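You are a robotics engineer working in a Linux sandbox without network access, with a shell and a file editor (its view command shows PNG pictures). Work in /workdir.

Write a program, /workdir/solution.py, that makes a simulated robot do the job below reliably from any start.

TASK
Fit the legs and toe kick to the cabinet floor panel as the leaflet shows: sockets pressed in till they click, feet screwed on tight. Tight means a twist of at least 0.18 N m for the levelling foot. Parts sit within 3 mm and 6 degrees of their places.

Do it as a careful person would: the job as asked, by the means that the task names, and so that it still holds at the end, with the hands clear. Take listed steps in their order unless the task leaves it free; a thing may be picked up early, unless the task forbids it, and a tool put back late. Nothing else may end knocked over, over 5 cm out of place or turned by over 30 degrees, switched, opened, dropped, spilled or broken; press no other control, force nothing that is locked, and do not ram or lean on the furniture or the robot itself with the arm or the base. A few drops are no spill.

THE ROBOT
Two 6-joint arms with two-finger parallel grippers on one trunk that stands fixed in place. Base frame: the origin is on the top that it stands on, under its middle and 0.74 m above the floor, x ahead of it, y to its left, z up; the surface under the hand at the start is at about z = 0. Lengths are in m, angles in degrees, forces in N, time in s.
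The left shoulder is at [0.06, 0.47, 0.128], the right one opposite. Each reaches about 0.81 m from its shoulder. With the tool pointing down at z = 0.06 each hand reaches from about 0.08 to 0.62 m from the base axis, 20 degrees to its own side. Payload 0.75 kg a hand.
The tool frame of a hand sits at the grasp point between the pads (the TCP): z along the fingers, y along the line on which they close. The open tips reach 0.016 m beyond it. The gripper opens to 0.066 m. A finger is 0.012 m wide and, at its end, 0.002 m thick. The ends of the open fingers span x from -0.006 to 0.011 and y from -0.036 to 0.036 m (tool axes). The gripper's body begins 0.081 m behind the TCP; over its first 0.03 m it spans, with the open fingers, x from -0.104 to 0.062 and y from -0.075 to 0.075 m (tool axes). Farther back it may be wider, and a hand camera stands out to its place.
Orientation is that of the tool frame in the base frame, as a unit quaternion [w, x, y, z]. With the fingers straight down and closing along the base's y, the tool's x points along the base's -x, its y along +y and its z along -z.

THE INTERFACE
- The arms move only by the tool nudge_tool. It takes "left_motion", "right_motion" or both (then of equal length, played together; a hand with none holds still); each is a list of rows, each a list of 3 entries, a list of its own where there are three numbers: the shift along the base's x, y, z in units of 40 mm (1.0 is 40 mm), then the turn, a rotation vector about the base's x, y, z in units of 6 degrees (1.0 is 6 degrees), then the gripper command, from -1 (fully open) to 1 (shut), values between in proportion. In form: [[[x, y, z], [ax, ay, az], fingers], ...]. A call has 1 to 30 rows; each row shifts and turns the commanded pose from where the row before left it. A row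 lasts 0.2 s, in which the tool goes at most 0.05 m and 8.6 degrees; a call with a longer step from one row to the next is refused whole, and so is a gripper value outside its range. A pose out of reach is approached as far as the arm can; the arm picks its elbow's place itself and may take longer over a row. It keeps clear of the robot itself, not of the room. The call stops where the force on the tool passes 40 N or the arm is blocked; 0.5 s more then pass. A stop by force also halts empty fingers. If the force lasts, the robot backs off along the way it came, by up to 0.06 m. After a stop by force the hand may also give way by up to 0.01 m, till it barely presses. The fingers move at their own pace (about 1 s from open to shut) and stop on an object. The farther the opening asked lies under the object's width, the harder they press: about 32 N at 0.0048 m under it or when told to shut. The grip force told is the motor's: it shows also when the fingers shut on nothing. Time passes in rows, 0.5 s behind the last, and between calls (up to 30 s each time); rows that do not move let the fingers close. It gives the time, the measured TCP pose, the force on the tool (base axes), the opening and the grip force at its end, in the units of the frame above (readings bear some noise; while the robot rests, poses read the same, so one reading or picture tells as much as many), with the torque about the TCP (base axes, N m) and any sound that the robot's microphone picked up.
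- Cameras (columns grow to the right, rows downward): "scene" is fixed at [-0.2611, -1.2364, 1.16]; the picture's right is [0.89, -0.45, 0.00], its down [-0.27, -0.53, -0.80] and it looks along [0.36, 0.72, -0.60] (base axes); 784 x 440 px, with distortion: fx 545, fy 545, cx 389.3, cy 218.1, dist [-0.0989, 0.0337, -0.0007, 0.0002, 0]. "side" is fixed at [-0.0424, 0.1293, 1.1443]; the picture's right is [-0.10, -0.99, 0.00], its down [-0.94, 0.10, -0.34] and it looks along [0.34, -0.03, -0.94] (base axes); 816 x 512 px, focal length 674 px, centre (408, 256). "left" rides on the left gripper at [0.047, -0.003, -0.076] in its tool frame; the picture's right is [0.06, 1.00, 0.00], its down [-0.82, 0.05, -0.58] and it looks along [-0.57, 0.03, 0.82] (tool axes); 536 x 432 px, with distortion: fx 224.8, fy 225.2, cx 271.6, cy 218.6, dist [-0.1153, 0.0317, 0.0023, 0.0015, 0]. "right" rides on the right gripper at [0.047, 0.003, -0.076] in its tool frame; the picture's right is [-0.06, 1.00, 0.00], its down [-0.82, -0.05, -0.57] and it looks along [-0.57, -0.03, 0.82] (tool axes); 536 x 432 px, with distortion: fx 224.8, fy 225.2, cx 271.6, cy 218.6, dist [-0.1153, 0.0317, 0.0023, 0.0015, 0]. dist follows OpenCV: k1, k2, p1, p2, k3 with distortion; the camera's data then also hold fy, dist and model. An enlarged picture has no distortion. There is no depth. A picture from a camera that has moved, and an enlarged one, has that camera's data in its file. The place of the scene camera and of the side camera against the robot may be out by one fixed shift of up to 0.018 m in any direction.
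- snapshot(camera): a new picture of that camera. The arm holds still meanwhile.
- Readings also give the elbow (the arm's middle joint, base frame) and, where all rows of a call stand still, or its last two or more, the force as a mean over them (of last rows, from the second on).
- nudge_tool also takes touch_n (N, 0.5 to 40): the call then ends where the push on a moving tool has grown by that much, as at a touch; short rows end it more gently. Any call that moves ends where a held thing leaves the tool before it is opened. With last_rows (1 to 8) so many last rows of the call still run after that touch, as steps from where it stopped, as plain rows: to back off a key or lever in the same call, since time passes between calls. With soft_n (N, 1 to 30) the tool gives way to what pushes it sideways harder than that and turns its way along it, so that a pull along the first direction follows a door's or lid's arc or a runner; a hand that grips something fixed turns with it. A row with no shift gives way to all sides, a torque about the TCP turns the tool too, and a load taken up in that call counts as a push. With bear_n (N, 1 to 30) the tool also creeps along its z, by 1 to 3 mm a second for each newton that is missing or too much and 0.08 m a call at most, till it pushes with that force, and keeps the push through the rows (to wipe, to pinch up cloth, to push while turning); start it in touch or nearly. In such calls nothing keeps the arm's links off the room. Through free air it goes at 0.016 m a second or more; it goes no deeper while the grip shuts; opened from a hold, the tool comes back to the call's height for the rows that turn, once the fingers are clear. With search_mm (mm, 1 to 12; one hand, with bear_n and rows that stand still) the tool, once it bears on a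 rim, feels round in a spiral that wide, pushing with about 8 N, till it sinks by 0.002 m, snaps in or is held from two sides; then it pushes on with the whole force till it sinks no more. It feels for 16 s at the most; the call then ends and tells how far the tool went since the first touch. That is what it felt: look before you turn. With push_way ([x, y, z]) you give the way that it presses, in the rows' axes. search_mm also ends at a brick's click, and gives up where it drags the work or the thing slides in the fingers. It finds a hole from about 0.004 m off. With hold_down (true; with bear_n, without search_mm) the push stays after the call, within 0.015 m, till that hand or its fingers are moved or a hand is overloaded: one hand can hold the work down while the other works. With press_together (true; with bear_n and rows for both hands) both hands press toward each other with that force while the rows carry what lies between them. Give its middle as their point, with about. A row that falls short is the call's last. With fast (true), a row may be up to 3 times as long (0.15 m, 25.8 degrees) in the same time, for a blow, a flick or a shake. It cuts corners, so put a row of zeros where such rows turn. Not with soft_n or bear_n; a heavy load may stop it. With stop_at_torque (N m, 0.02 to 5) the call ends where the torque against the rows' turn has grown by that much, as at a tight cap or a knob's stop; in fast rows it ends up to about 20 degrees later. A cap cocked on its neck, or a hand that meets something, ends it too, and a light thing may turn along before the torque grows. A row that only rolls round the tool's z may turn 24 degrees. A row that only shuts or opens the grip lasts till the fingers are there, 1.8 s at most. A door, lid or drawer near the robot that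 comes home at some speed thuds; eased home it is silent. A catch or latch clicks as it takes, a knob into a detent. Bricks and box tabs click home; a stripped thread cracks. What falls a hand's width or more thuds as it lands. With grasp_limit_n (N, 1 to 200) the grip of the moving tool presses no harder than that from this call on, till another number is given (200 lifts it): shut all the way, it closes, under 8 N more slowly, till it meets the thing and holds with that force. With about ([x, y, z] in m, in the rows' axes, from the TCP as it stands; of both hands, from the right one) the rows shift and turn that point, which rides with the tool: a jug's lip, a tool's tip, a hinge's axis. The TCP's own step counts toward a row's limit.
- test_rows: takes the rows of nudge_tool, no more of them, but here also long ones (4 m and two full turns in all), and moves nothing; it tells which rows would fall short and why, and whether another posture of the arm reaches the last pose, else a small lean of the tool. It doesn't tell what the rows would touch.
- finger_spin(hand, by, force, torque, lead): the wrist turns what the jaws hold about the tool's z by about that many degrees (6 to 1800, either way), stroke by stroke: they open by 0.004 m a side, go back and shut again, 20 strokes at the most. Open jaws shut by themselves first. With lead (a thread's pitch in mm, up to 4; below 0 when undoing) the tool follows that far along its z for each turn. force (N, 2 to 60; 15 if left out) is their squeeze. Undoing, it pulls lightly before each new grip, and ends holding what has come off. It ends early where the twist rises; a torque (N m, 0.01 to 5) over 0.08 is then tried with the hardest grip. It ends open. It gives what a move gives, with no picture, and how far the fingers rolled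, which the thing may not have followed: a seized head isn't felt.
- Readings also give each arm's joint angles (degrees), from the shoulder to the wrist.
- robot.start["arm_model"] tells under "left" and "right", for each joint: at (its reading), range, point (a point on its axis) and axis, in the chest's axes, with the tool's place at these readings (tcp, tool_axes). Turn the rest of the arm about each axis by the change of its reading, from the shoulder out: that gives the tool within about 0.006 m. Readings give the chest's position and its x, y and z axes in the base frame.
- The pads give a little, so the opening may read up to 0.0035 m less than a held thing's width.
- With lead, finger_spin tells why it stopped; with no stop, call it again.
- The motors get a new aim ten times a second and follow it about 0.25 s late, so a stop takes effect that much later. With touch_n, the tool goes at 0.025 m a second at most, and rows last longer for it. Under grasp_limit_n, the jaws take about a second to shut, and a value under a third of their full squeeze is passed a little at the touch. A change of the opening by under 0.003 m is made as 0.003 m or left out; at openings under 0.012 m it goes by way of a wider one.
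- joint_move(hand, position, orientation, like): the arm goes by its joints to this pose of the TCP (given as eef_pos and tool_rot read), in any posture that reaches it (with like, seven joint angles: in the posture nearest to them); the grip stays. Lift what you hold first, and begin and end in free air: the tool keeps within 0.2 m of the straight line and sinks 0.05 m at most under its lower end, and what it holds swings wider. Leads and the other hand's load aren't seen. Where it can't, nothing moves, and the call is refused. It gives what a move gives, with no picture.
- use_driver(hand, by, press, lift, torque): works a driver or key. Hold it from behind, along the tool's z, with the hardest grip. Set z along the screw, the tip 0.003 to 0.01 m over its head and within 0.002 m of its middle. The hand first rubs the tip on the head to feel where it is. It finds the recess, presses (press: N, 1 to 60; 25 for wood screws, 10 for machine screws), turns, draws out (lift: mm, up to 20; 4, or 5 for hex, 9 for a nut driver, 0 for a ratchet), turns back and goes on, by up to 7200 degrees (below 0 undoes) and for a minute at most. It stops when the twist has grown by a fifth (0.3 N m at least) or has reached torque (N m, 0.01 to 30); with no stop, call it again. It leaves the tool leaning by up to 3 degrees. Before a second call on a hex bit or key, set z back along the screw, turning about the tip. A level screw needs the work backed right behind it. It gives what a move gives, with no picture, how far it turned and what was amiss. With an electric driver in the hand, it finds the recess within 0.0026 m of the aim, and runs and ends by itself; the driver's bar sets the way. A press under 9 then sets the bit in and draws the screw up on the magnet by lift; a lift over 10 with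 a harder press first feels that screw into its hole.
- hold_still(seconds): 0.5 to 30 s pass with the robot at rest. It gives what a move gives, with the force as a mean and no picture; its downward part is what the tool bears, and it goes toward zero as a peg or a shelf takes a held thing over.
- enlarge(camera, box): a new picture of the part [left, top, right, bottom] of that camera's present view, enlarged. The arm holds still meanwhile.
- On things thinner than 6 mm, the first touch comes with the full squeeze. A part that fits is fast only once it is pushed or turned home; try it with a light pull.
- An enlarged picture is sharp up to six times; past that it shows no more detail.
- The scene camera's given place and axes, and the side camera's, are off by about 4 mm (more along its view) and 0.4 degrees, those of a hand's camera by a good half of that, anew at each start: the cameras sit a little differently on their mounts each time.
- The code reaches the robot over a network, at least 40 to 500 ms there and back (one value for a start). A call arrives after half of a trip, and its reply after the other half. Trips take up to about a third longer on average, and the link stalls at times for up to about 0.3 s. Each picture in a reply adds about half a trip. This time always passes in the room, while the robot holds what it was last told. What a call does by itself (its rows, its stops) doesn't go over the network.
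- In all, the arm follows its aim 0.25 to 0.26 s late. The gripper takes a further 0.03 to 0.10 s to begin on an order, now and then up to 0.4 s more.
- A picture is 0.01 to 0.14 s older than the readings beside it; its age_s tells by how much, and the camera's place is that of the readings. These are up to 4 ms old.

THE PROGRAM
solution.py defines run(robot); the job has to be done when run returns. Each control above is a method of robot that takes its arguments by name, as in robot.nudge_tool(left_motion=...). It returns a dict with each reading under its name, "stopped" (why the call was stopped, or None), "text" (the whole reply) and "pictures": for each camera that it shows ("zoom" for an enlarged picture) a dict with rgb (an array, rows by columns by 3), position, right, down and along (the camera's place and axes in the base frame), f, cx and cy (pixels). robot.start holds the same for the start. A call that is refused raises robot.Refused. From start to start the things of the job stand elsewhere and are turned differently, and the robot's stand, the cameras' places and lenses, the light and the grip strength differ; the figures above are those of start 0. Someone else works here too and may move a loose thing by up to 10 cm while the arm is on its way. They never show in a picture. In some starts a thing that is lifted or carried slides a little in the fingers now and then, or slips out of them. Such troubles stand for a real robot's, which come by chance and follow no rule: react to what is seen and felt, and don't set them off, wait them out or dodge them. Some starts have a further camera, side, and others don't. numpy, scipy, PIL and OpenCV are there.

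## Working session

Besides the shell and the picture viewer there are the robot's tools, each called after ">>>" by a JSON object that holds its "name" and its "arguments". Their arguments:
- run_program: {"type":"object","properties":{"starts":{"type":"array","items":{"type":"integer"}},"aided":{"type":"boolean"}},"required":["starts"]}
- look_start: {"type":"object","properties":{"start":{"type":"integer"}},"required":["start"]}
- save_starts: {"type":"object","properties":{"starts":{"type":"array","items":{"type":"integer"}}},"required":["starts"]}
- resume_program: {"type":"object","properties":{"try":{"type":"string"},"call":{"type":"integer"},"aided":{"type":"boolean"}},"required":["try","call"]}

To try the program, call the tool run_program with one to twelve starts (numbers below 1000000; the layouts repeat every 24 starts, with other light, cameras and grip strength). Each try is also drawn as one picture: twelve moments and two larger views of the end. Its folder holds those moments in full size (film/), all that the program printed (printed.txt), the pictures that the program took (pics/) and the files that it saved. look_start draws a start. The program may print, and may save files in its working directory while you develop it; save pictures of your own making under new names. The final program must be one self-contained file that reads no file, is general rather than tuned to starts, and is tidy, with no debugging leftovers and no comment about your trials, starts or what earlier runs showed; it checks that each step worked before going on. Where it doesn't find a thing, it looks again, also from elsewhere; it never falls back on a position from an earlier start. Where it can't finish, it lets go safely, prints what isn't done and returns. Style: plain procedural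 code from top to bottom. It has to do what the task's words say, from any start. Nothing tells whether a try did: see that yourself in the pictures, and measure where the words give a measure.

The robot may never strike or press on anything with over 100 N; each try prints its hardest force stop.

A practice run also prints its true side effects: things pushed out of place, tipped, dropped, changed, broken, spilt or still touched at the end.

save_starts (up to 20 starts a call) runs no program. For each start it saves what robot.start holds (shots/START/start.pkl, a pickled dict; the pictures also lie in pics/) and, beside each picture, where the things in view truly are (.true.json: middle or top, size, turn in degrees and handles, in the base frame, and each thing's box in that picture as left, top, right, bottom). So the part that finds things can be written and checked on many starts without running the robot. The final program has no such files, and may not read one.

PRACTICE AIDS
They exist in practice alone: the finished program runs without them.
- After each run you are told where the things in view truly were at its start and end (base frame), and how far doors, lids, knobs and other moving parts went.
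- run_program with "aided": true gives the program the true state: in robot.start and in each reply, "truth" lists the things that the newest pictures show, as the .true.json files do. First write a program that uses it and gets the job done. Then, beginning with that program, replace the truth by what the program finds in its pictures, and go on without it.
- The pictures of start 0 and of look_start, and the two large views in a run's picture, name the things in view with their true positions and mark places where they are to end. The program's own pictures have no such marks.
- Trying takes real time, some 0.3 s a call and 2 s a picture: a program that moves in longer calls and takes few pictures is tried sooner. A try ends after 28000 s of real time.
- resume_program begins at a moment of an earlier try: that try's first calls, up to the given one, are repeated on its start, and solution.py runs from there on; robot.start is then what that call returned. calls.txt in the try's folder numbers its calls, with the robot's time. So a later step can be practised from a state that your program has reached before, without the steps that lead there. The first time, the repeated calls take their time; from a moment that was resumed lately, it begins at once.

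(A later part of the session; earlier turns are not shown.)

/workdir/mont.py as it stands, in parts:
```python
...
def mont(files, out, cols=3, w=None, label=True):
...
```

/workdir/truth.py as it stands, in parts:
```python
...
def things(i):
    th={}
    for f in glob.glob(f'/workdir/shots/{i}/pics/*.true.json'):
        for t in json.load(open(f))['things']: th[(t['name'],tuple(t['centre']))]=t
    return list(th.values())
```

```bash
cd /workdir && cat truth.py kin1.py dims.py mont.py && cat solution.py && ls runs
```

```text
import json,glob,numpy as np
def things(i):
    th={}
    for f in glob.glob(f'/workdir/shots/{i}/pics/*.true.json'):
        for t in json.load(open(f))['things']: th[(t['name'],tuple(t['centre']))]=t
    return list(th.values())
import numpy as np
from scipy.spatial.transform import Rotation as Rot
J6=[0,1,3,4,5,6]
def geo(h):
    s=1 if h=='left' else -1
    P=np.array([[.06,0,.08],[.06,0,.128],[.11955,0,.428],[.11955,0,.628],[.11955,0,.728],[.11955,0,.8328],[.11955,0,.9278]])+[0,.47*s,0]
    A=np.array([[0,0,-s],[0,1,0],[0,1,0],[0,0,-s],[0,1,0],[0,0,-s]],float)
    return P,A
def fk(h,q):
    P0,A0=geo(h); R=np.eye(3); p=P0[0].copy(); P=[];A=[]
    for j in range(6):
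        P.append(p);A.append(R@A0[j]); R=R@Rot.from_rotvec(A0[j]*q[j]).as_matrix(); p=p+R@(P0[j+1]-P0[j])
    T=np.eye(4);T[:3,:3]=R;T[:3,3]=p; P=np.array(P);A=np.array(A)
    return T,np.vstack([np.cross(A,p-P).T,A.T]),P,A
def dif(A,B): return np.r_[A[:3,3]-B[:3,3],Rot.from_matrix(A[:3,:3]@B[:3,:3].T).as_rotvec()]
def ik(h,T,q):
    q=q.copy()
    for i in range(8):
        X,J,_,_=fk(h,q); q+=np.linalg.solve(J,dif(T,X))
    return q
def Tof(r,h):
    q=r[h+'_tool_rot']; T=np.eye(4); T[:3,:3]=Rot.from_quat([q[1],q[2],q[3],q[0]]).as_matrix(); T[:3,3]=r[h+'_eef_pos']; return T
def qof(r,h):
    q0=np.radians(r[h+'_joint angles'])[J6]; X,J,_,_=fk(h,q0); w=np.r_[[1/1e-4]*3,[1/8e-4]*3]
    return q0+np.linalg.lstsq(np.vstack([J*w[:,None],np.eye(6)/6e-4]),np.r_[dif(Tof(r,h),X)*w,np.zeros(6)],rcond=None)[0]
import pickle,sys
for f in ('00_head','10_geometry','20_shapes','40_fit'): exec(open(f'src/{f}.py').read())
from mont import mont
np.set_printoptions(suppress=True,linewidth=200,precision=2)
def socket(w,c,z0,z1,d,h,p): return shape([solid(rectangle(w,w,c),z0,z1),solid(circle(d),z1,h,(False,True))],marking(rectangle(p,p),h))
def leg(w,c,h,d,H): return shape([solid(rectangle(w,w,c),0,h),solid(circle(d),h,H,(False,True))])
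def clip(w,i,h,tw,th,L,py,pd,ph):
    return shape([solid(rectangle(w,w),0,h),solid(rectangle(tw,L-w/2,0,(0,(L+w/2)/2)),0,th),solid(circle(pd,(0,py),16),th,ph,(False,False))],marking(rectangle(i,i),h))
def foot(d,z0,h,hd): return shape([solid(circle(d),z0,h),solid(circle(hd),0,z0,(True,False))])
def board(L,t,h,ex,ey,ed,ei,z0,z1,pw,p0,p1):
    S=[solid(rectangle(L,t),0,h)];M=[]
    for s in(-1,1): S+=[solid(circle(ed,(s*ex,ey),24),z0,z1),solid(rectangle(pw,1.5,0,(s*ex,-t/2-.75)),p0,p1)]; M+=marking(circle(ei,(s*ex,ey),16),z1)
    return shape(S,M)
K={'socket':(socket,[56,6,9,15,52,35,34.5]),'leg':(leg,[30,2.5,70,25,88]),'clip':(clip,[40,31.6,14,14,6,45,37,8,24]),'foot':(foot,[52.5,26,36,34]),'board':(board,[340,16,92,125,-19,18,9,39,53,40,36,56])}
def camT(z): return pose(z['position'],matrix=Rotation.from_matrix(np.array([z['right'],z['down'],z['along']]).T).as_matrix())
def overlay(v,m,T,sc=1):
    im=(255*(v['rgb'][:,:,::-1]/255.)**.6).astype(np.uint8); im=cv2.resize(im,None,fx=sc,fy=sc,interpolation=cv2.INTER_CUBIC)
    for u in project(v,apply(T,visible_edges(v,m,T)[:,:3]))[0]: cv2.circle(im,tuple(np.round(((u+.5)*sc-.5)*8).astype(int)),8,(0,255,0),-1,cv2.LINE_AA,3)
    return im
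if __name__=='__main__':
  A=[]
  for s in (4,7,15): A+=pickle.load(open(f'runs/005_start{s}/z.pkl','rb'))
  for nm in sys.argv[1:]:
    F,x=K[nm]; x=np.array(x,float); m=F(*x); V=[]
    for cam,t,z in A:
        if not t['name'].endswith(nm): continue
        v=make_view(z,camT(z)); T=pose([*t['centre'][:2],t['foot_top_z'][0]],t['yaw']*DEG)
        if nm=='clip': T=T@pose([0,-.0125,0])
        if nm=='board': T=T@pose([0,.01,0])
        best=(0,)
        G=norm(v['slopes'][0],axis=2)+norm(v['slopes'][1],axis=2); G=cv2.GaussianBlur(np.minimum(G,.03),(0,0),1.5)
        u=np.round(project(v,apply(T,visible_edges(v,m,T)[:,:3]))[0]).astype(int); G=np.pad(G,90)
        S=sum(G[b:b+181,a:a+181] for a,b in u); dy,dx=np.unravel_index(S.argmax(),S.shape)
        v['centre']=v['centre']+[dx-90,dy-90]
        T2,sh,_=fit([v],m,T,[.002,.002,.0001,.002,.002,.02],.002)
        V.append([v,T2,sh])
    print(nm,np.array([w[2] for w in V])); V=sorted(V,key=lambda w:-w[2])[:8]
    for it,sp in enumerate((2,1.5,1,1,.7,.5,.5)):
        m=F(*x); dm=[]
        for k in range(len(x)):
            for e in (.01,-.01):
                y=x.copy(); y[k]+=e; s2=F(*y)['samples']
                if len(s2)==len(m['samples']): break
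            dm.append((s2[:,:3]-m['samples'][:,:3])/e)
        dm=np.array(dm); rows=[];rhs=[]
        for i,(v,T,_) in enumerate(V):
            s=visible_edges(v,m,T); idx=[np.argmin(norm(m['samples'][:,:6]-r,axis=1)) for r in s]
            o,tr,J,w=edge_offsets(v,s,T,sp*MM); W=np.sqrt(tr/(1+(o/w*2.5)**2)**2)
            B=np.zeros((len(s),len(x)+6*len(V))); B[:,:len(x)]=np.einsum('knj,nj->nk',dm[:,idx]@T[:3,:3].T,J[:,:3]); B[:,len(x)+6*i:len(x)+6*i+6]=J
            rows.append(B*W[:,None]); rhs.append(o*W)
        P=np.diag(1/np.r_[np.full(len(x),1.),np.tile([.002,.002,.0001,.001,.001,.02],len(V))])
        d=np.linalg.lstsq(np.vstack(rows+[P]),np.r_[np.concatenate(rhs),np.zeros(len(P))],rcond=None)[0]; x+=d[:len(x)]
        for i,w in enumerate(V): w[1]=displaced(w[1],d[len(x)+6*i:len(x)+6*i+6])
    print(nm,x); L=[]
    for v,T,_ in V[:4]:
        im=overlay(v,F(*x),T); h,w=im.shape[:2]; c=0.5*h-0.4*h*(nm!='board')-0.5*h*(nm=='board'); c=int(c); L.append(cv2.resize(im[c:h-c,(w-h)//2+c:(w+h)//2-c],(400,400)))
    mont(L,f'v/{nm}.png',4)
  cv2.imwrite('v/a.png',np.vstack([cv2.imread(f'v/{n}.png') for n in sys.argv[1:]]))
import sys, cv2, numpy as np
def mont(files, out, cols=3, w=None, label=True):
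    ims=[cv2.imread(f) if isinstance(f,str) else f for f in files]
    W=w or max(i.shape[1] for i in ims)
    ims2=[]
    for f,i in zip(files,ims):
        if w or i.shape[1]!=W: i=cv2.resize(i,(W,int(i.shape[0]*W/i.shape[1])),interpolation=cv2.INTER_AREA)
        i=i.copy()
        if label and isinstance(f,str): cv2.putText(i,f.split('/')[-1][:-4],(4,14),0,0.5,(0,255,255),1)
        ims2.append(i)
    H=max(i.shape[0] for i in ims2)
    rows=(len(ims2)+cols-1)//cols
    o=np.zeros((rows*H,cols*W,3),np.uint8)
    for k,i in enumerate(ims2):
        o[k//cols*H:k//cols*H+i.shape[0],k%cols*W:k%cols*W+W]=i
    cv2.imwrite(out,o)
if __name__=='__main__':
    a=sys.argv[1:]
    mont(a[2:], 'v/a.png', int(a[0]), int(a[1]) or None)
import numpy as np
from scipy.spatial.transform import Rotation as Rot
J6=[0,1,3,4,5,6]
def geo(h):
    s=1 if h=='left' else -1
    P=np.array([[.06,0,.08],[.06,0,.128],[.11955,0,.428],[.11955,0,.628],[.11955,0,.728],[.11955,0,.8328],[.11955,0,.9278]])+[0,.47*s,0]
    A=np.array([[0,0,-s],[0,1,0],[0,1,0],[0,0,-s],[0,1,0],[0,0,-s]],float)
    return P,A
def fk(h,q):
    P0,A0=geo(h); R=np.eye(3); p=P0[0].copy(); P=[];A=[]
    for j in range(6):
        P.append(p);A.append(R@A0[j]); R=R@Rot.from_rotvec(A0[j]*q[j]).as_matrix(); p=p+R@(P0[j+1]-P0[j])
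    T=np.eye(4);T[:3,:3]=R;T[:3,3]=p; P=np.array(P);A=np.array(A)
    return T,np.vstack([np.cross(A,p-P).T,A.T]),P,A
def dif(A,B): return np.r_[A[:3,3]-B[:3,3],Rot.from_matrix(A[:3,:3]@B[:3,:3].T).as_rotvec()]
def ik(h,T,q):
    q=q.copy()
    for i in range(8):
        X,J,_,_=fk(h,q); q+=np.linalg.solve(J,dif(T,X))
    return q
def Tof(r,h):
    q=r[h+'_tool_rot']; T=np.eye(4); T[:3,:3]=Rot.from_quat([q[1],q[2],q[3],q[0]]).as_matrix(); T[:3,3]=r[h+'_eef_pos']; return T
def qof(r,h):
    q0=np.radians(r[h+'_joint angles'])[J6]; X,J,_,_=fk(h,q0); w=np.r_[[1/1e-4]*3,[1/8e-4]*3]
    return q0+np.linalg.lstsq(np.vstack([J*w[:,None],np.eye(6)/6e-4]),np.r_[dif(Tof(r,h),X)*w,np.zeros(6)],rcond=None)[0]
import pickle
def run(robot):
    h='left'; cmd=Tof(robot.start,h); out=[]
    def go(T,g=-1):
        nonlocal cmd
        d=dif(T,cmd); n=int(max(1,np.ceil(max(np.linalg.norm(d[:3])/.04,np.degrees(np.linalg.norm(d[3:]))/8))))
        cmd=T
        return robot.nudge_tool(left_motion=[[list(d[:3]/n/.04),list(np.degrees(d[3:])/n/6),g]]*n+[[[0,0,0],[0,0,0],g]]*3)
    c=robot.start['pictures']['side']
    P=np.array([.38,.1,.25]); v=P-c['position']; v/=np.linalg.norm(v)
    z=np.array([.32,-.37,0.]); z-=v*(z@v); z/=np.linalg.norm(z)
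    x=v; y=np.cross(z,x)
    T=np.eye(4); T[:3,:3]=np.array([x,y,z]).T; T[:3,3]=P
    for a,g in ((0,-1),(90,-1),(180,-1),(180,0.),(270-360+180,0.)):
        U=T.copy(); U[:3,:3]=T[:3,:3]@Rot.from_euler('z',a-90 if a==180 and 0 else (a if a<=90 else a-270),degrees=True).as_matrix()
        r=go(U,g); M=Tof(r,h); q=np.array([c['right'],c['down'],c['along']])@(M[:3,3]-.08*M[:3,2]-c['position']); u=q[:2]/q[2]*c['f']+[c['cx'],c['cy']]; s=c['f']*.14/q[2]
        out.append((M,robot.enlarge(camera='side',box=[u[0]-s,u[1]-s,u[0]+s,u[1]+s])['pictures']['zoom'],robot.enlarge(camera='left',box=[0,0,536,432])['pictures']['zoom'],r[h+'_finger_gap']))
    pickle.dump(out,open('z.pkl','wb'))
003_start12
004_start12
005_start15
005_start4
005_start7
007_start12
007_start17
007_start20
008_start17
008_start20
009_start12
```

View /workdir/start0/pics/000_scene.png

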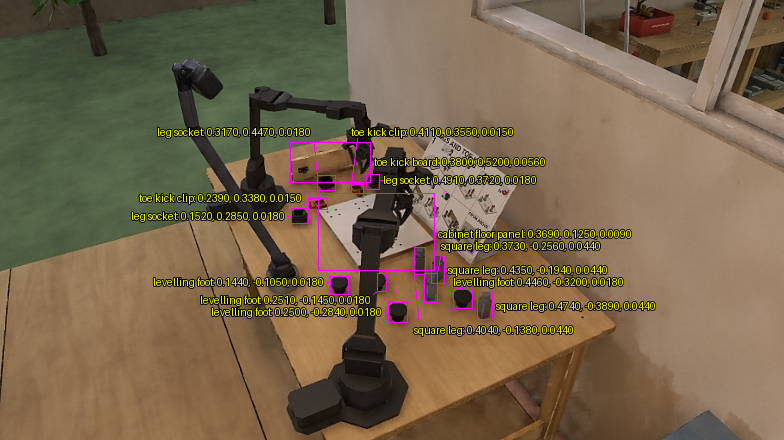

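View /workdir/start0/pics/000_side.png

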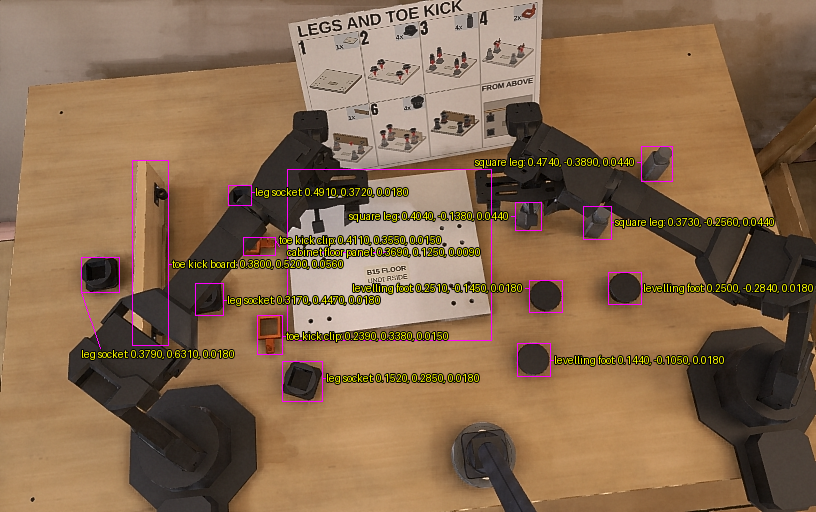

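```bash
cd /workdir && cat an1.py an2.py; python3 - <<'E'
import json,pickle
d=pickle.load(open('shots/0/start.pkl','rb'))
print(d.keys()); print(d['pictures'].keys(), d['pictures']['left'].keys())
print({k:v for k,v in d['pictures']['left'].items() if k!='rgb'})
print(d['arm_model']['left'])
import glob
f=glob.glob('shots/0/pics/*side*.true.json')[0]
j=json.load(open(f)); print(j.keys()); 
for t in j['things'][:4]: print(t)
print({k:v for k,v in j.items() if k!='things'})
E
ls runs/007_start12 runs/007_start12/pics | head -30; ls pics v
```

```text
from kin0 import *
import cv2
from scipy.optimize import least_squares
np.set_printoptions(suppress=True,linewidth=200,precision=2)
HO=np.array([[sx*.125+a*.016,y+b*.016,.018] for sx in(-1,1) for y in(-.098,.012) for a in(-1,1) for b in(-1,1)])
def X(v):
    T=np.eye(4);T[:3,:3]=Rot.from_rotvec(v[3:]).as_matrix();T[:3,3]=v[:3];return T
def camT(z):
    T=np.eye(4);T[:3,:3]=Rot.from_matrix(np.array([z['right'],z['down'],z['along']]).T).as_matrix();T[:3,3]=z['position'];return T
def blobs(z):
    g=z['rgb'][:,:,2].astype(np.float32); bg=cv2.morphologyEx(g,cv2.MORPH_CLOSE,np.ones((21,21)))
    r=g/np.maximum(bg,1); n,l,s,c=cv2.connectedComponentsWithStats(((r<.62)&(bg>110)).astype(np.uint8)); out=[]
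    for i in range(1,n):
        x,y,w,h,a=s[i]
        if 8<a<300 and a>.55*w*h and x>3 and y>3 and x+w<g.shape[1]-3 and y+h<g.shape[0]-3:
            m=cv2.dilate((l[y-3:y+h+3,x-3:x+w+3]==i).astype(np.uint8),np.ones((3,3)))>0
            ww=np.clip((1-r[y-3:y+h+3,x-3:x+w+3]-.1)/.45,0,1)*m; yy,xx=np.mgrid[y-3:y+h+3,x-3:x+w+3]
            out.append([(ww*xx).sum()/ww.sum(),(ww*yy).sum()/ww.sum()])
    return np.array(out)
def pr(z,T,P):
    q=(P-T[:3,3])@T[:3,:3]; return q[:,:2]/q[:,2:]*z['f']+[z['cx'],z['cy']]
if __name__=='__main__':
  D={}
  for s in (12,17,20):
    st,log,zz=pickle.load(open(f'runs/007_start{s}/z.pkl','rb'))
    t=[t for t in st['truth'] if 'panel' in t['name']][0]; TP=X(np.r_[t['centre'][:2],0,0,0,np.radians(t['yaw'])]); H=HO@TP[:3,:3].T+TP[:3,3]
    D[s]=[]
    for h,r,z,p,R in log:
        B=blobs(z); C=camT(z); best=(0,None)
        if len(B)<5: continue
        U=pr(z,C,H)
        for b in B:
            for j in range(16):
                if np.linalg.norm(b-U[j])>50: continue
                a=C[:3,:3]@np.r_[(b-[z['cx'],z['cy']])/z['f'],1]; a/=np.linalg.norm(a); e=H[j]-C[:3,3]; e/=np.linalg.norm(e)
                T=C.copy(); T[:3,:3]=Rot.from_rotvec(np.cross(a,e)).as_matrix()@C[:3,:3]
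                for th in (12,7,4,2):
                    d=np.linalg.norm(pr(z,T,H)[:,None]-B[None],axis=2); k=d.argmin(1); ok=d.min(1)<th
                    if ok.sum()<5: break
                    T0=T; o=least_squares(lambda v:np.r_[(pr(z,T0@X(v),H[ok])-B[k[ok]]).ravel(),v*th*10],np.zeros(6),max_nfev=5); T=T0@X(o.x)
                else:
                    if ok.sum()>best[0]: best=(ok.sum(),T,ok,k)
            if best[0]>=10:break
        if best[0]<6: continue
        _,T0,ok,k=best
        o=least_squares(lambda v:(pr(z,T0@X(v),H[ok])-B[k[ok]]).ravel(),np.zeros(6)); T=T0@X(o.x)
        D[s].append((h,r,{a:b for a,b in z.items() if a!='rgb'},T,np.where(ok)[0],B[k[ok]],p,R))
        if s==17: print(s,h,ok.sum(),round(np.sqrt((o.fun**2).mean()),2),(T[:3,3]-C[:3,3])*1000,np.degrees(Rot.from_matrix(T[:3,:3]@C[:3,:3].T).as_rotvec()))
    D[s]=(st['arm_model'],TP,D[s])
  pickle.dump(D,open('an1.pkl','wb'))
from an1 import *
D=pickle.load(open('an1.pkl','rb'))
MOUNT={}
def grav(A,q):
    T,J,P,Ax=A.fk(q,True)
    pts=[(1,(P[1]+P[2])/2,.8),(2,(P[2]+P[3])/2,.5),(3,(P[3]+P[4])/2,.4),(4,(P[4]+P[5])/2,.2),(5,P[5]+.02*T[:3,2]-.02*T[:3,0],.7)]
    return np.array([sum(np.cross(c-P[j],[0,0,-9.81*m])@Ax[j] for k,c,m in pts if k>=j) for j in range(6)])
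for s in D:
  am,TP,L=D[s]
  for h in('left','right'):
    A=Arm(am[h]); LL=[l for l in L if l[0]==h]
    LL=[l for l in LL if np.sqrt(((pr(l[2],l[3],(HO@TP[:3,:3].T+TP[:3,3])[l[4]])-l[5])**2).mean())<.13 and len(l[4])>7]
    if h=='left': LL=LL[:1]+LL[-17:]
    Ms=np.array([np.linalg.inv(Tof(l[1],h))@camT(l[2]) for l in LL]); M=np.eye(4); M[:3,3]=np.median(Ms[:,:3,3],0); M[:3,:3]=Rot.from_matrix(Ms[:,:3,:3]).mean().as_matrix()
    if s==12: print(h,M.round(5).tolist())
    Q=[A.ik(camT(l[2])@np.linalg.inv(M),np.radians(l[1][h+'_joint angles'])[J6]) for l in LL]
    G=[grav(A,q) for q in Q]
    def cmdq(l,q):
        C=np.eye(4);C[:3,:3]=l[7];C[:3,3]=l[6]; return A.ik(C,q)
    for mode in (0,1,2):
        def res(v,pri=True):
            o=[]
            for l,q,g in zip(LL,Q,G):
                dq=v[:6].copy()
                if mode>=1: dq+=v[15:21]*g
                if mode>=2: dq+=v[21:27]*np.tanh(g/.03)
                T=X(np.r_[v[12:14],0,0,0,v[14]])@A.fk(q+dq)@X(v[6:12])@M
                o.append(np.r_[(T[:3,3]-l[3][:3,3])/.0003,Rot.from_matrix(T[:3,:3]@l[3][:3,:3].T).as_rotvec()/.0015])
            return np.r_[np.ravel(o),v[:6]/.05,v[6:9]/.002,v[9:12]/.004,v[12:14]/.001,v[14]/.01,v[15:21]/.02,v[21:27]/.01] if pri else np.array(o)
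        o=least_squares(res,np.zeros(27)); r=res(o.x,False)*([.3]*3+[.086]*3); v=o.x
        print(s,h,mode,len(LL),'rms',np.sqrt((r**2).mean(0)),'off',np.degrees(v[:6]),'mount',v[6:9]*1000,np.degrees(v[9:12]),'flex',np.degrees(v[15:21]),np.degrees(v[21:27]) if mode==2 else '')
print(np.array(G).round(2)[:5])
dict_keys(['stopped', 'text', 'time', 'left_eef_pos', 'left_tool_rot', 'left_ft_force', 'left_ft_torque', 'left_finger_gap', 'left_finger_force', 'left_joint angles', 'left_elbow', 'right_eef_pos', 'right_tool_rot', 'right_ft_force', 'right_ft_torque', 'right_finger_gap', 'right_finger_force', 'right_joint angles', 'right_elbow', 'chest position', 'chest axes', 'pictures', 'arm_model'])
dict_keys(['scene', 'right', 'left', 'side']) dict_keys(['position', 'right', 'down', 'along', 'f', 'cx', 'cy', 'fy', 'dist', 'model', 'age_s', 'rgb'])
{'position': array([0.3118, 0.2095, 0.2881]), 'right': array([-0.0564,  0.9983,  0.0142]), 'down': array([0.8253, 0.0386, 0.5633]), 'along': array([ 0.5619,  0.0434, -0.8261]), 'f': 224.8, 'cx': 271.6, 'cy': 218.6, 'fy': 225.2, 'dist': array([-0.1153,  0.0317,  0.0023,  0.0015,  0.    ]), 'model': 'radial', 'age_s': 0.023}
{'at': [40.68, 7.59, 0.0, 83.58, -0.01, 90.06, 40.34], 'range': [[-175.0, 175.0], [-104.0, 70.0], [0.0, 0.0], [2.0, 178.0], [-175.0, 175.0], [-105.0, 126.0], [-175.0, 175.0]], 'point': [[0.06, 0.47, -0.048], [0.06, 0.47, 0.0], [0.06, 0.47, 0.0], [0.1348, 0.4057, 0.2895], [0.2865, 0.2754, 0.2855], [0.3623, 0.2102, 0.2834], [0.3606, 0.2117, 0.1787]], 'axis': [[0.0, 0.0, -1.0], [0.6518, 0.7584, 0.0], [0.0, 0.0, 0.0], [0.6518, 0.7584, 0.0], [-0.7582, 0.6517, 0.0204], [0.6518, 0.7584, 0.0001], [0.0162, -0.0141, 0.9998]], 'slides': [False, False, False, False, False, False, False], 'tcp': [0.3591, 0.213, 0.0837], 'tool_axes':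 [[-0.9999, 0.0051, 0.0155], [0.0053, 0.9999, 0.0141], [-0.0154, 0.0141, -0.9998]]}
dict_keys(['time_s', 'things'])
{'name': 'cabinet floor panel', 'centre': [0.369, 0.125, 0.009], 'size': [0.34, 0.28, 0.018], 'yaw': -89.0, 'tilt': 0, 'foot_top_z': [0.0, 0.018], 'box': [287, 169, 491, 340]}
{'name': 'square leg', 'centre': [0.474, -0.389, 0.044], 'size': [0.03, 0.03, 0.088], 'yaw': 87.0, 'tilt': 0, 'foot_top_z': [0.0, 0.088], 'box': [641, 146, 672, 181]}
{'name': 'square leg', 'centre': [0.435, -0.194, 0.044], 'size': [0.03, 0.03, 0.088], 'yaw': 23.0, 'tilt': 0, 'foot_top_z': [0.0, 0.088]}
{'name': 'square leg', 'centre': [0.373, -0.256, 0.044], 'size': [0.03, 0.03, 0.088], 'yaw': 166.0, 'tilt': 0, 'foot_top_z': [0.0, 0.088], 'box': [583, 206, 611, 239]}
{'time_s': 0.0}
runs/007_start12:
calls.txt
film
film.png
pics
printed.txt
solution.py
z.pkl

runs/007_start12/pics:
000_left.json
000_left.png
000_right.json
000_right.png
000_scene.json
000_scene.png
000_side.json
000_side.png
003_zoom.json
003_zoom.png
010_zoom.json
010_zoom.png
012_zoom.json
012_zoom.png
015_zoom.json
015_zoom.png
017_zoom.json
017_zoom.png
019_zoom.json
019_zoom.png
pics:

v:
a.png
b.png
board.png
clip.png
foot.png
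leg.png
socket.png
```

```bash
cd /workdir && python3 - <<'E'
import pickle,cv2,numpy as np
from mont import mont
st,log,zz=pickle.load(open('runs/007_start17/z.pkl','rb'))
print(len(log))
for i,l in enumerate(log): 
    if i%5==0: print(i,l[0],l[1][l[0]+'_eef_pos'],l[2]['f'],l[2]['cx'],l[2]['cy'])
mont([log[i][2]['rgb'][:,:,::-1] for i in (0,5,20,40,45,55)],'v/a.png',3)
E
cat runs/007_start17/solution.py; head -20 runs/007_start17/calls.txt
```

```text
62
0 left [0.262, 0.077, 0.1543] 201.2 273.3 221.2
5 left [0.2615, 0.0769, 0.1568] 201.2 273.3 221.2
10 left [0.2607, 0.0779, 0.1562] 201.2 273.3 221.2
15 left [0.2599, 0.0794, 0.1569] 201.2 273.3 221.2
20 left [0.2597, 0.0788, 0.161] 201.2 273.3 221.2
25 left [0.2622, 0.1377, 0.151] 201.2 273.3 221.2
30 left [0.3273, 0.0139, 0.1826] 201.2 273.3 221.2
35 left [0.2035, 0.0751, 0.2137] 201.2 273.3 221.2
40 left [0.2348, 0.0832, 0.1628] 201.2 273.3 221.2
45 right [0.3017, -0.1067, 0.1975] 201.2 273.3 221.2
50 right [0.2134, -0.0809, 0.1984] 201.2 273.3 221.2
55 right [0.2758, -0.1003, 0.1948] 201.2 273.3 221.2
60 right [0.3268, -0.2129, 0.1514] 201.2 273.3 221.2
import numpy as np, time, pickle, cv2, os
from scipy.spatial.transform import Rotation as Rot
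def pose(r,h):
    q=r[h+'_tool_rot']; return np.array(r[h+'_eef_pos']), Rot.from_quat([q[1],q[2],q[3],q[0]])
def down(yaw): return Rot.from_euler('z',yaw,degrees=True)*Rot.from_matrix(np.diag([-1.,1,-1]))
def run(robot):
    cmd={h:pose(robot.start,h) for h in ('left','right')}
    log=[]
    def go(h,p,R,still=2,tag=''):
        p0,R0=cmd[h]; d=np.array(p)-p0; w=np.degrees((R*R0.inv()).as_rotvec())
        n=int(max(1,np.ceil(max(np.linalg.norm(d)/0.04,np.linalg.norm(w)/8))))
        rows=[[list(d/n/0.04),list(w/n/6),-1]]*n+[[[0,0,0],[0,0,0],-1]]*still
        r=robot.nudge_tool(**{h+'_motion':rows}); cmd[h]=(np.array(p),R)
        pm,Rm=pose(r,h)
        print(tag,h,r['time'],'step',(d*1000).round(1),'err',((pm-p)*1000).round(1),np.degrees((Rm*R.inv()).as_rotvec()).round(2),r.get(h+'_mean force'),r['stopped'])
        return r
    def shot(h,r):
        z=robot.enlarge(camera=h,box=[0,0,536,432])['pictures']['zoom']
        log.append((h,{k:v for k,v in r.items() if k not in('pictures','text')},z,cmd[h][0],cmd[h][1].as_matrix()))
    P=np.array([t for t in robot.start['truth'] if 'panel' in t['name']][0]['centre'])
    rng=np.random.default_rng(1)
    go('right',[0.3,-0.4,0.25],down(0)); 
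    for h,s in (('left',1),('right',-1)):
        c=np.array([P[0]-0.06,P[1]+s*0.11,0.16])
        r=go(h,c,down(0)); shot(h,r)
        if h=='left':
            for i in range(4): r=go(h,c,down(0),tag='zero')
            for ax in range(3):
                for sg in (1,1,1,1,-1,-1,-1,-1):
                    p=cmd[h][0].copy(); p[ax]+=sg*0.001
                    r=go(h,p,down(0),still=0,tag='small')
                    if ax<3: shot(h,r)
        for i in range(18):
            p=c+rng.uniform(-1,1,3)*[0.08,0.07,0.04]+[0,0,0.02]
            R=Rot.from_rotvec(np.radians(rng.uniform(-1,1,3)*[12,12,0]))*down(-s*25+rng.uniform(-70,70))
            r=go(h,p,R); shot(h,r)
        go(h,[0.3,s*0.4,0.25],down(0))
    c=robot.start['pictures']['side']
    R=np.array([c['right'],c['down'],c['along']]); q=R@(P-c['position']); u=q[:2]/q[2]*c['f']+[c['cx'],c['cy']]; s=c['f']*0.2/q[2]
    z=robot.enlarge(camera='side',box=[u[0]-s,u[1]-s,u[0]+s,u[1]+s])['pictures']['zoom']
    pickle.dump((robot.start,log,z),open('z.pkl','wb'))
1 2.1 s nudge_tool
2 3.8 s nudge_tool
3 4.0 s enlarge
4 5.5 s nudge_tool
5 6.9 s nudge_tool
6 8.2 s nudge_tool
7 9.6 s nudge_tool
8 10.5 s nudge_tool
9 10.8 s enlarge
10 11.8 s nudge_tool
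11 12.1 s enlarge
12 13.2 s nudge_tool
13 13.4 s enlarge
14 14.5 s nudge_tool
15 14.7 s enlarge
16 15.8 s nudge_tool
17 16.0 s enlarge
18 17.1 s nudge_tool
19 17.3 s enlarge
20 18.4 s nudge_tool
```

View /workdir/v/a.png

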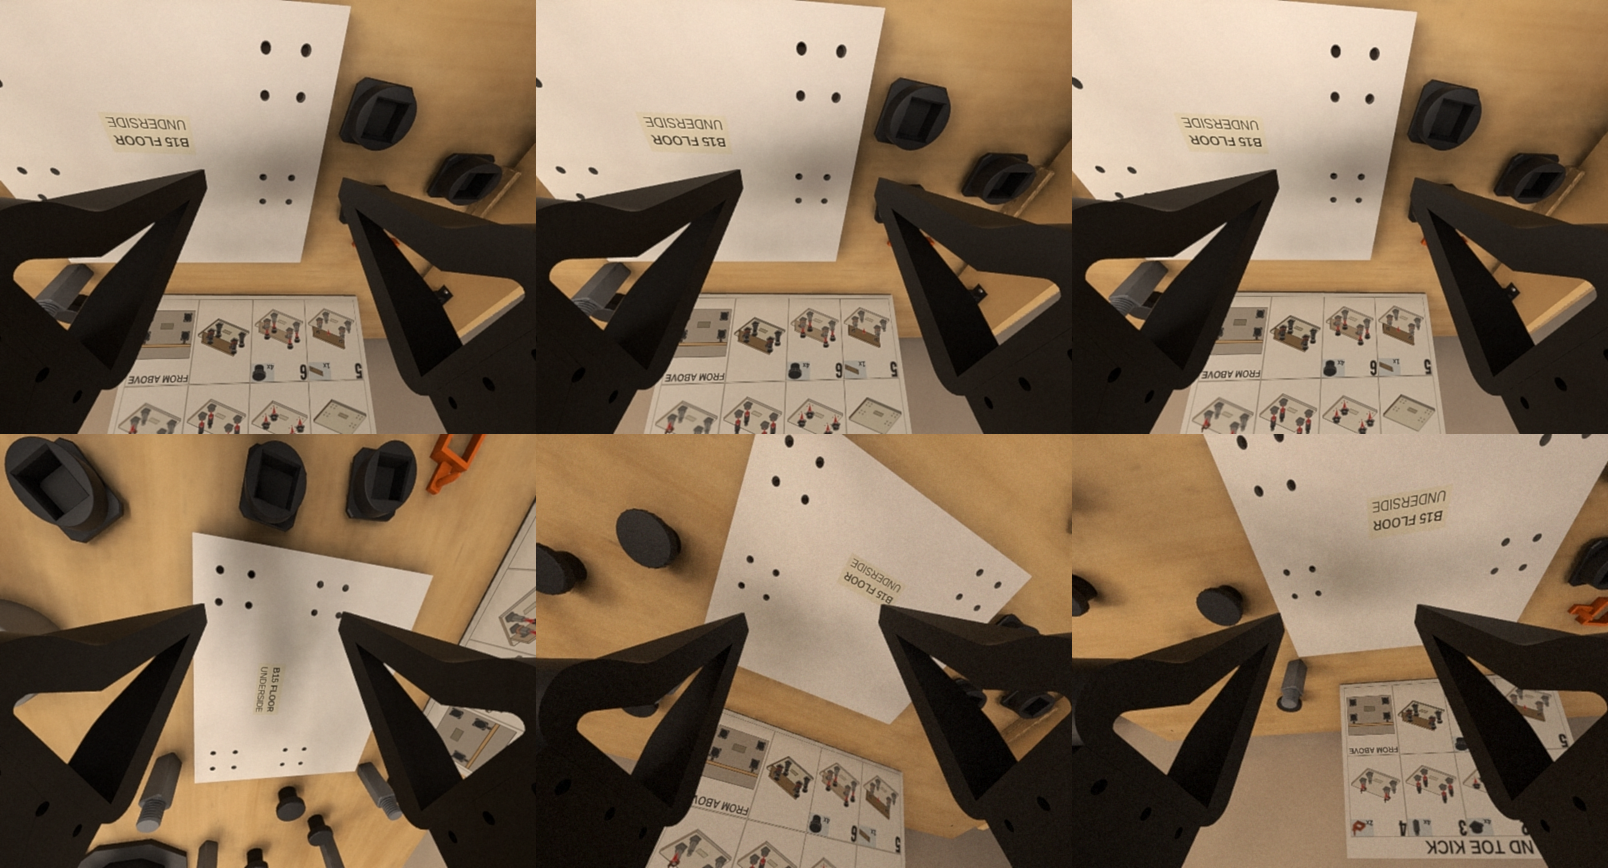

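```bash
cd /workdir && cat > st1.py <<'E'
import pickle,glob,os
from truth import things
for f in ('00_head','10_geometry','20_shapes','40_fit'): exec(open(f'src/{f}.py').read())
np.set_printoptions(suppress=True,linewidth=200,precision=2)
S=sorted(int(os.path.basename(d)) for d in glob.glob('shots/*'))
out=[]
for s in S:
    d=pickle.load(open(f'shots/{s}/start.pkl','rb'))
    p=[t for t in things(s) if 'panel' in t['name']][0]
    line=f"{s} z{p['foot_top_z']} L{d['left_eef_pos']} R{d['right_eef_pos']}"
    for h in('left','right'):
        im=cv2.GaussianBlur(d['pictures'][h]['rgb'].astype(np.float32),(0,0),1); t=np.log(im+6)
        w=t[...,0]-t[...,2]; r=t[...,0]-t[...,1]; b=t[...,1]
        tab=(w>.5)&(b>4.2)&(r<.6); wh=(w<.4)&(t[...,2]>np.percentile(t[...,2],90))
        out.append([np.median(w[tab]),np.median(r[tab]),np.exp(np.median(b[tab])),np.median(w[wh]),np.median(r[wh]),np.exp(np.median(b[wh])),d['pictures'][h]['f']])
    if s<8: print(line)
out=np.array(out); print(np.nanpercentile(out,[0,5,50,95,100],axis=0)); print(np.percentile(out[:,0]-out[:,3],[0,5,50,95,100]),np.percentile(out[:,2]/out[:,5],[0,5,50,95,100]))
k=np.argsort(out[:,2]); k2=np.argsort(out[:,0])
from mont import mont
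L=[]
for i in (k[0],k[1],k[-1],k2[0],k2[1],k2[-1]):
    L.append(pickle.load(open(f'shots/{S[i//2]}/start.pkl','rb'))['pictures'][('left','right')[i%2]]['rgb'][:,:,::-1]); print(S[i//2],out[i])
mont(L,'v/a.png',3,450)
E
python3 st1.py
```

```text
0 z[0.0, 0.018] L[0.3592, 0.2129, 0.2117] R[0.3396, -0.0887, 0.2104]
1 z[0.0, 0.018] L[0.4168, 0.2929, 0.2116] R[0.3335, -0.1113, 0.2109]
2 z[0.0, 0.018] L[0.3465, 0.0631, 0.2111] R[0.2993, -0.2933, 0.3349]
3 z[0.0, 0.018] L[0.3476, 0.056, 0.2098] R[0.3783, -0.2571, 0.2387]
4 z[0.0, 0.018] L[0.2876, 0.0068, 0.2107] R[0.3236, -0.2649, 0.2925]
5 z[0.0, 0.018] L[0.3576, 0.2163, 0.2117] R[0.3945, -0.4719, 0.2046]
6 z[0.0, 0.018] L[0.3401, 0.0943, 0.2117] R[0.3945, -0.4689, 0.2043]
7 z[0.0, 0.018] L[0.3766, 0.1796, 0.2112] R[0.3154, -0.1572, 0.2111]
[[  0.53   0.19 104.59  -0.    -0.   145.68 224.8 ]
 [  0.58   0.21 111.52   0.05   0.   160.97 224.8 ]
 [  0.67   0.27 144.35   0.18   0.08 208.55 224.8 ]
 [  0.77   0.31 175.28   0.37   0.18 257.72 224.8 ]
 [  0.85   0.36 208.54   0.39   0.2  260.77 224.8 ]]
[0.3  0.32 0.51 0.6  0.71] [0.54 0.56 0.65 0.97 1.03]
2 [  0.68   0.27 104.59   0.18   0.09 187.56 224.8 ]
14 [  0.55   0.19 107.32   0.03  -0.   190.43 224.8 ]
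9 [  0.6    0.21 208.54  -0.     0.   260.48 224.8 ]
789012 [  0.53   0.19 173.12   0.19   0.09 196.62 224.8 ]
24 [  0.55   0.21 149.72   0.01   0.01 253.57 224.8 ]
21 [  0.85   0.36 149.65   0.2    0.05 247.29 224.8 ]
```

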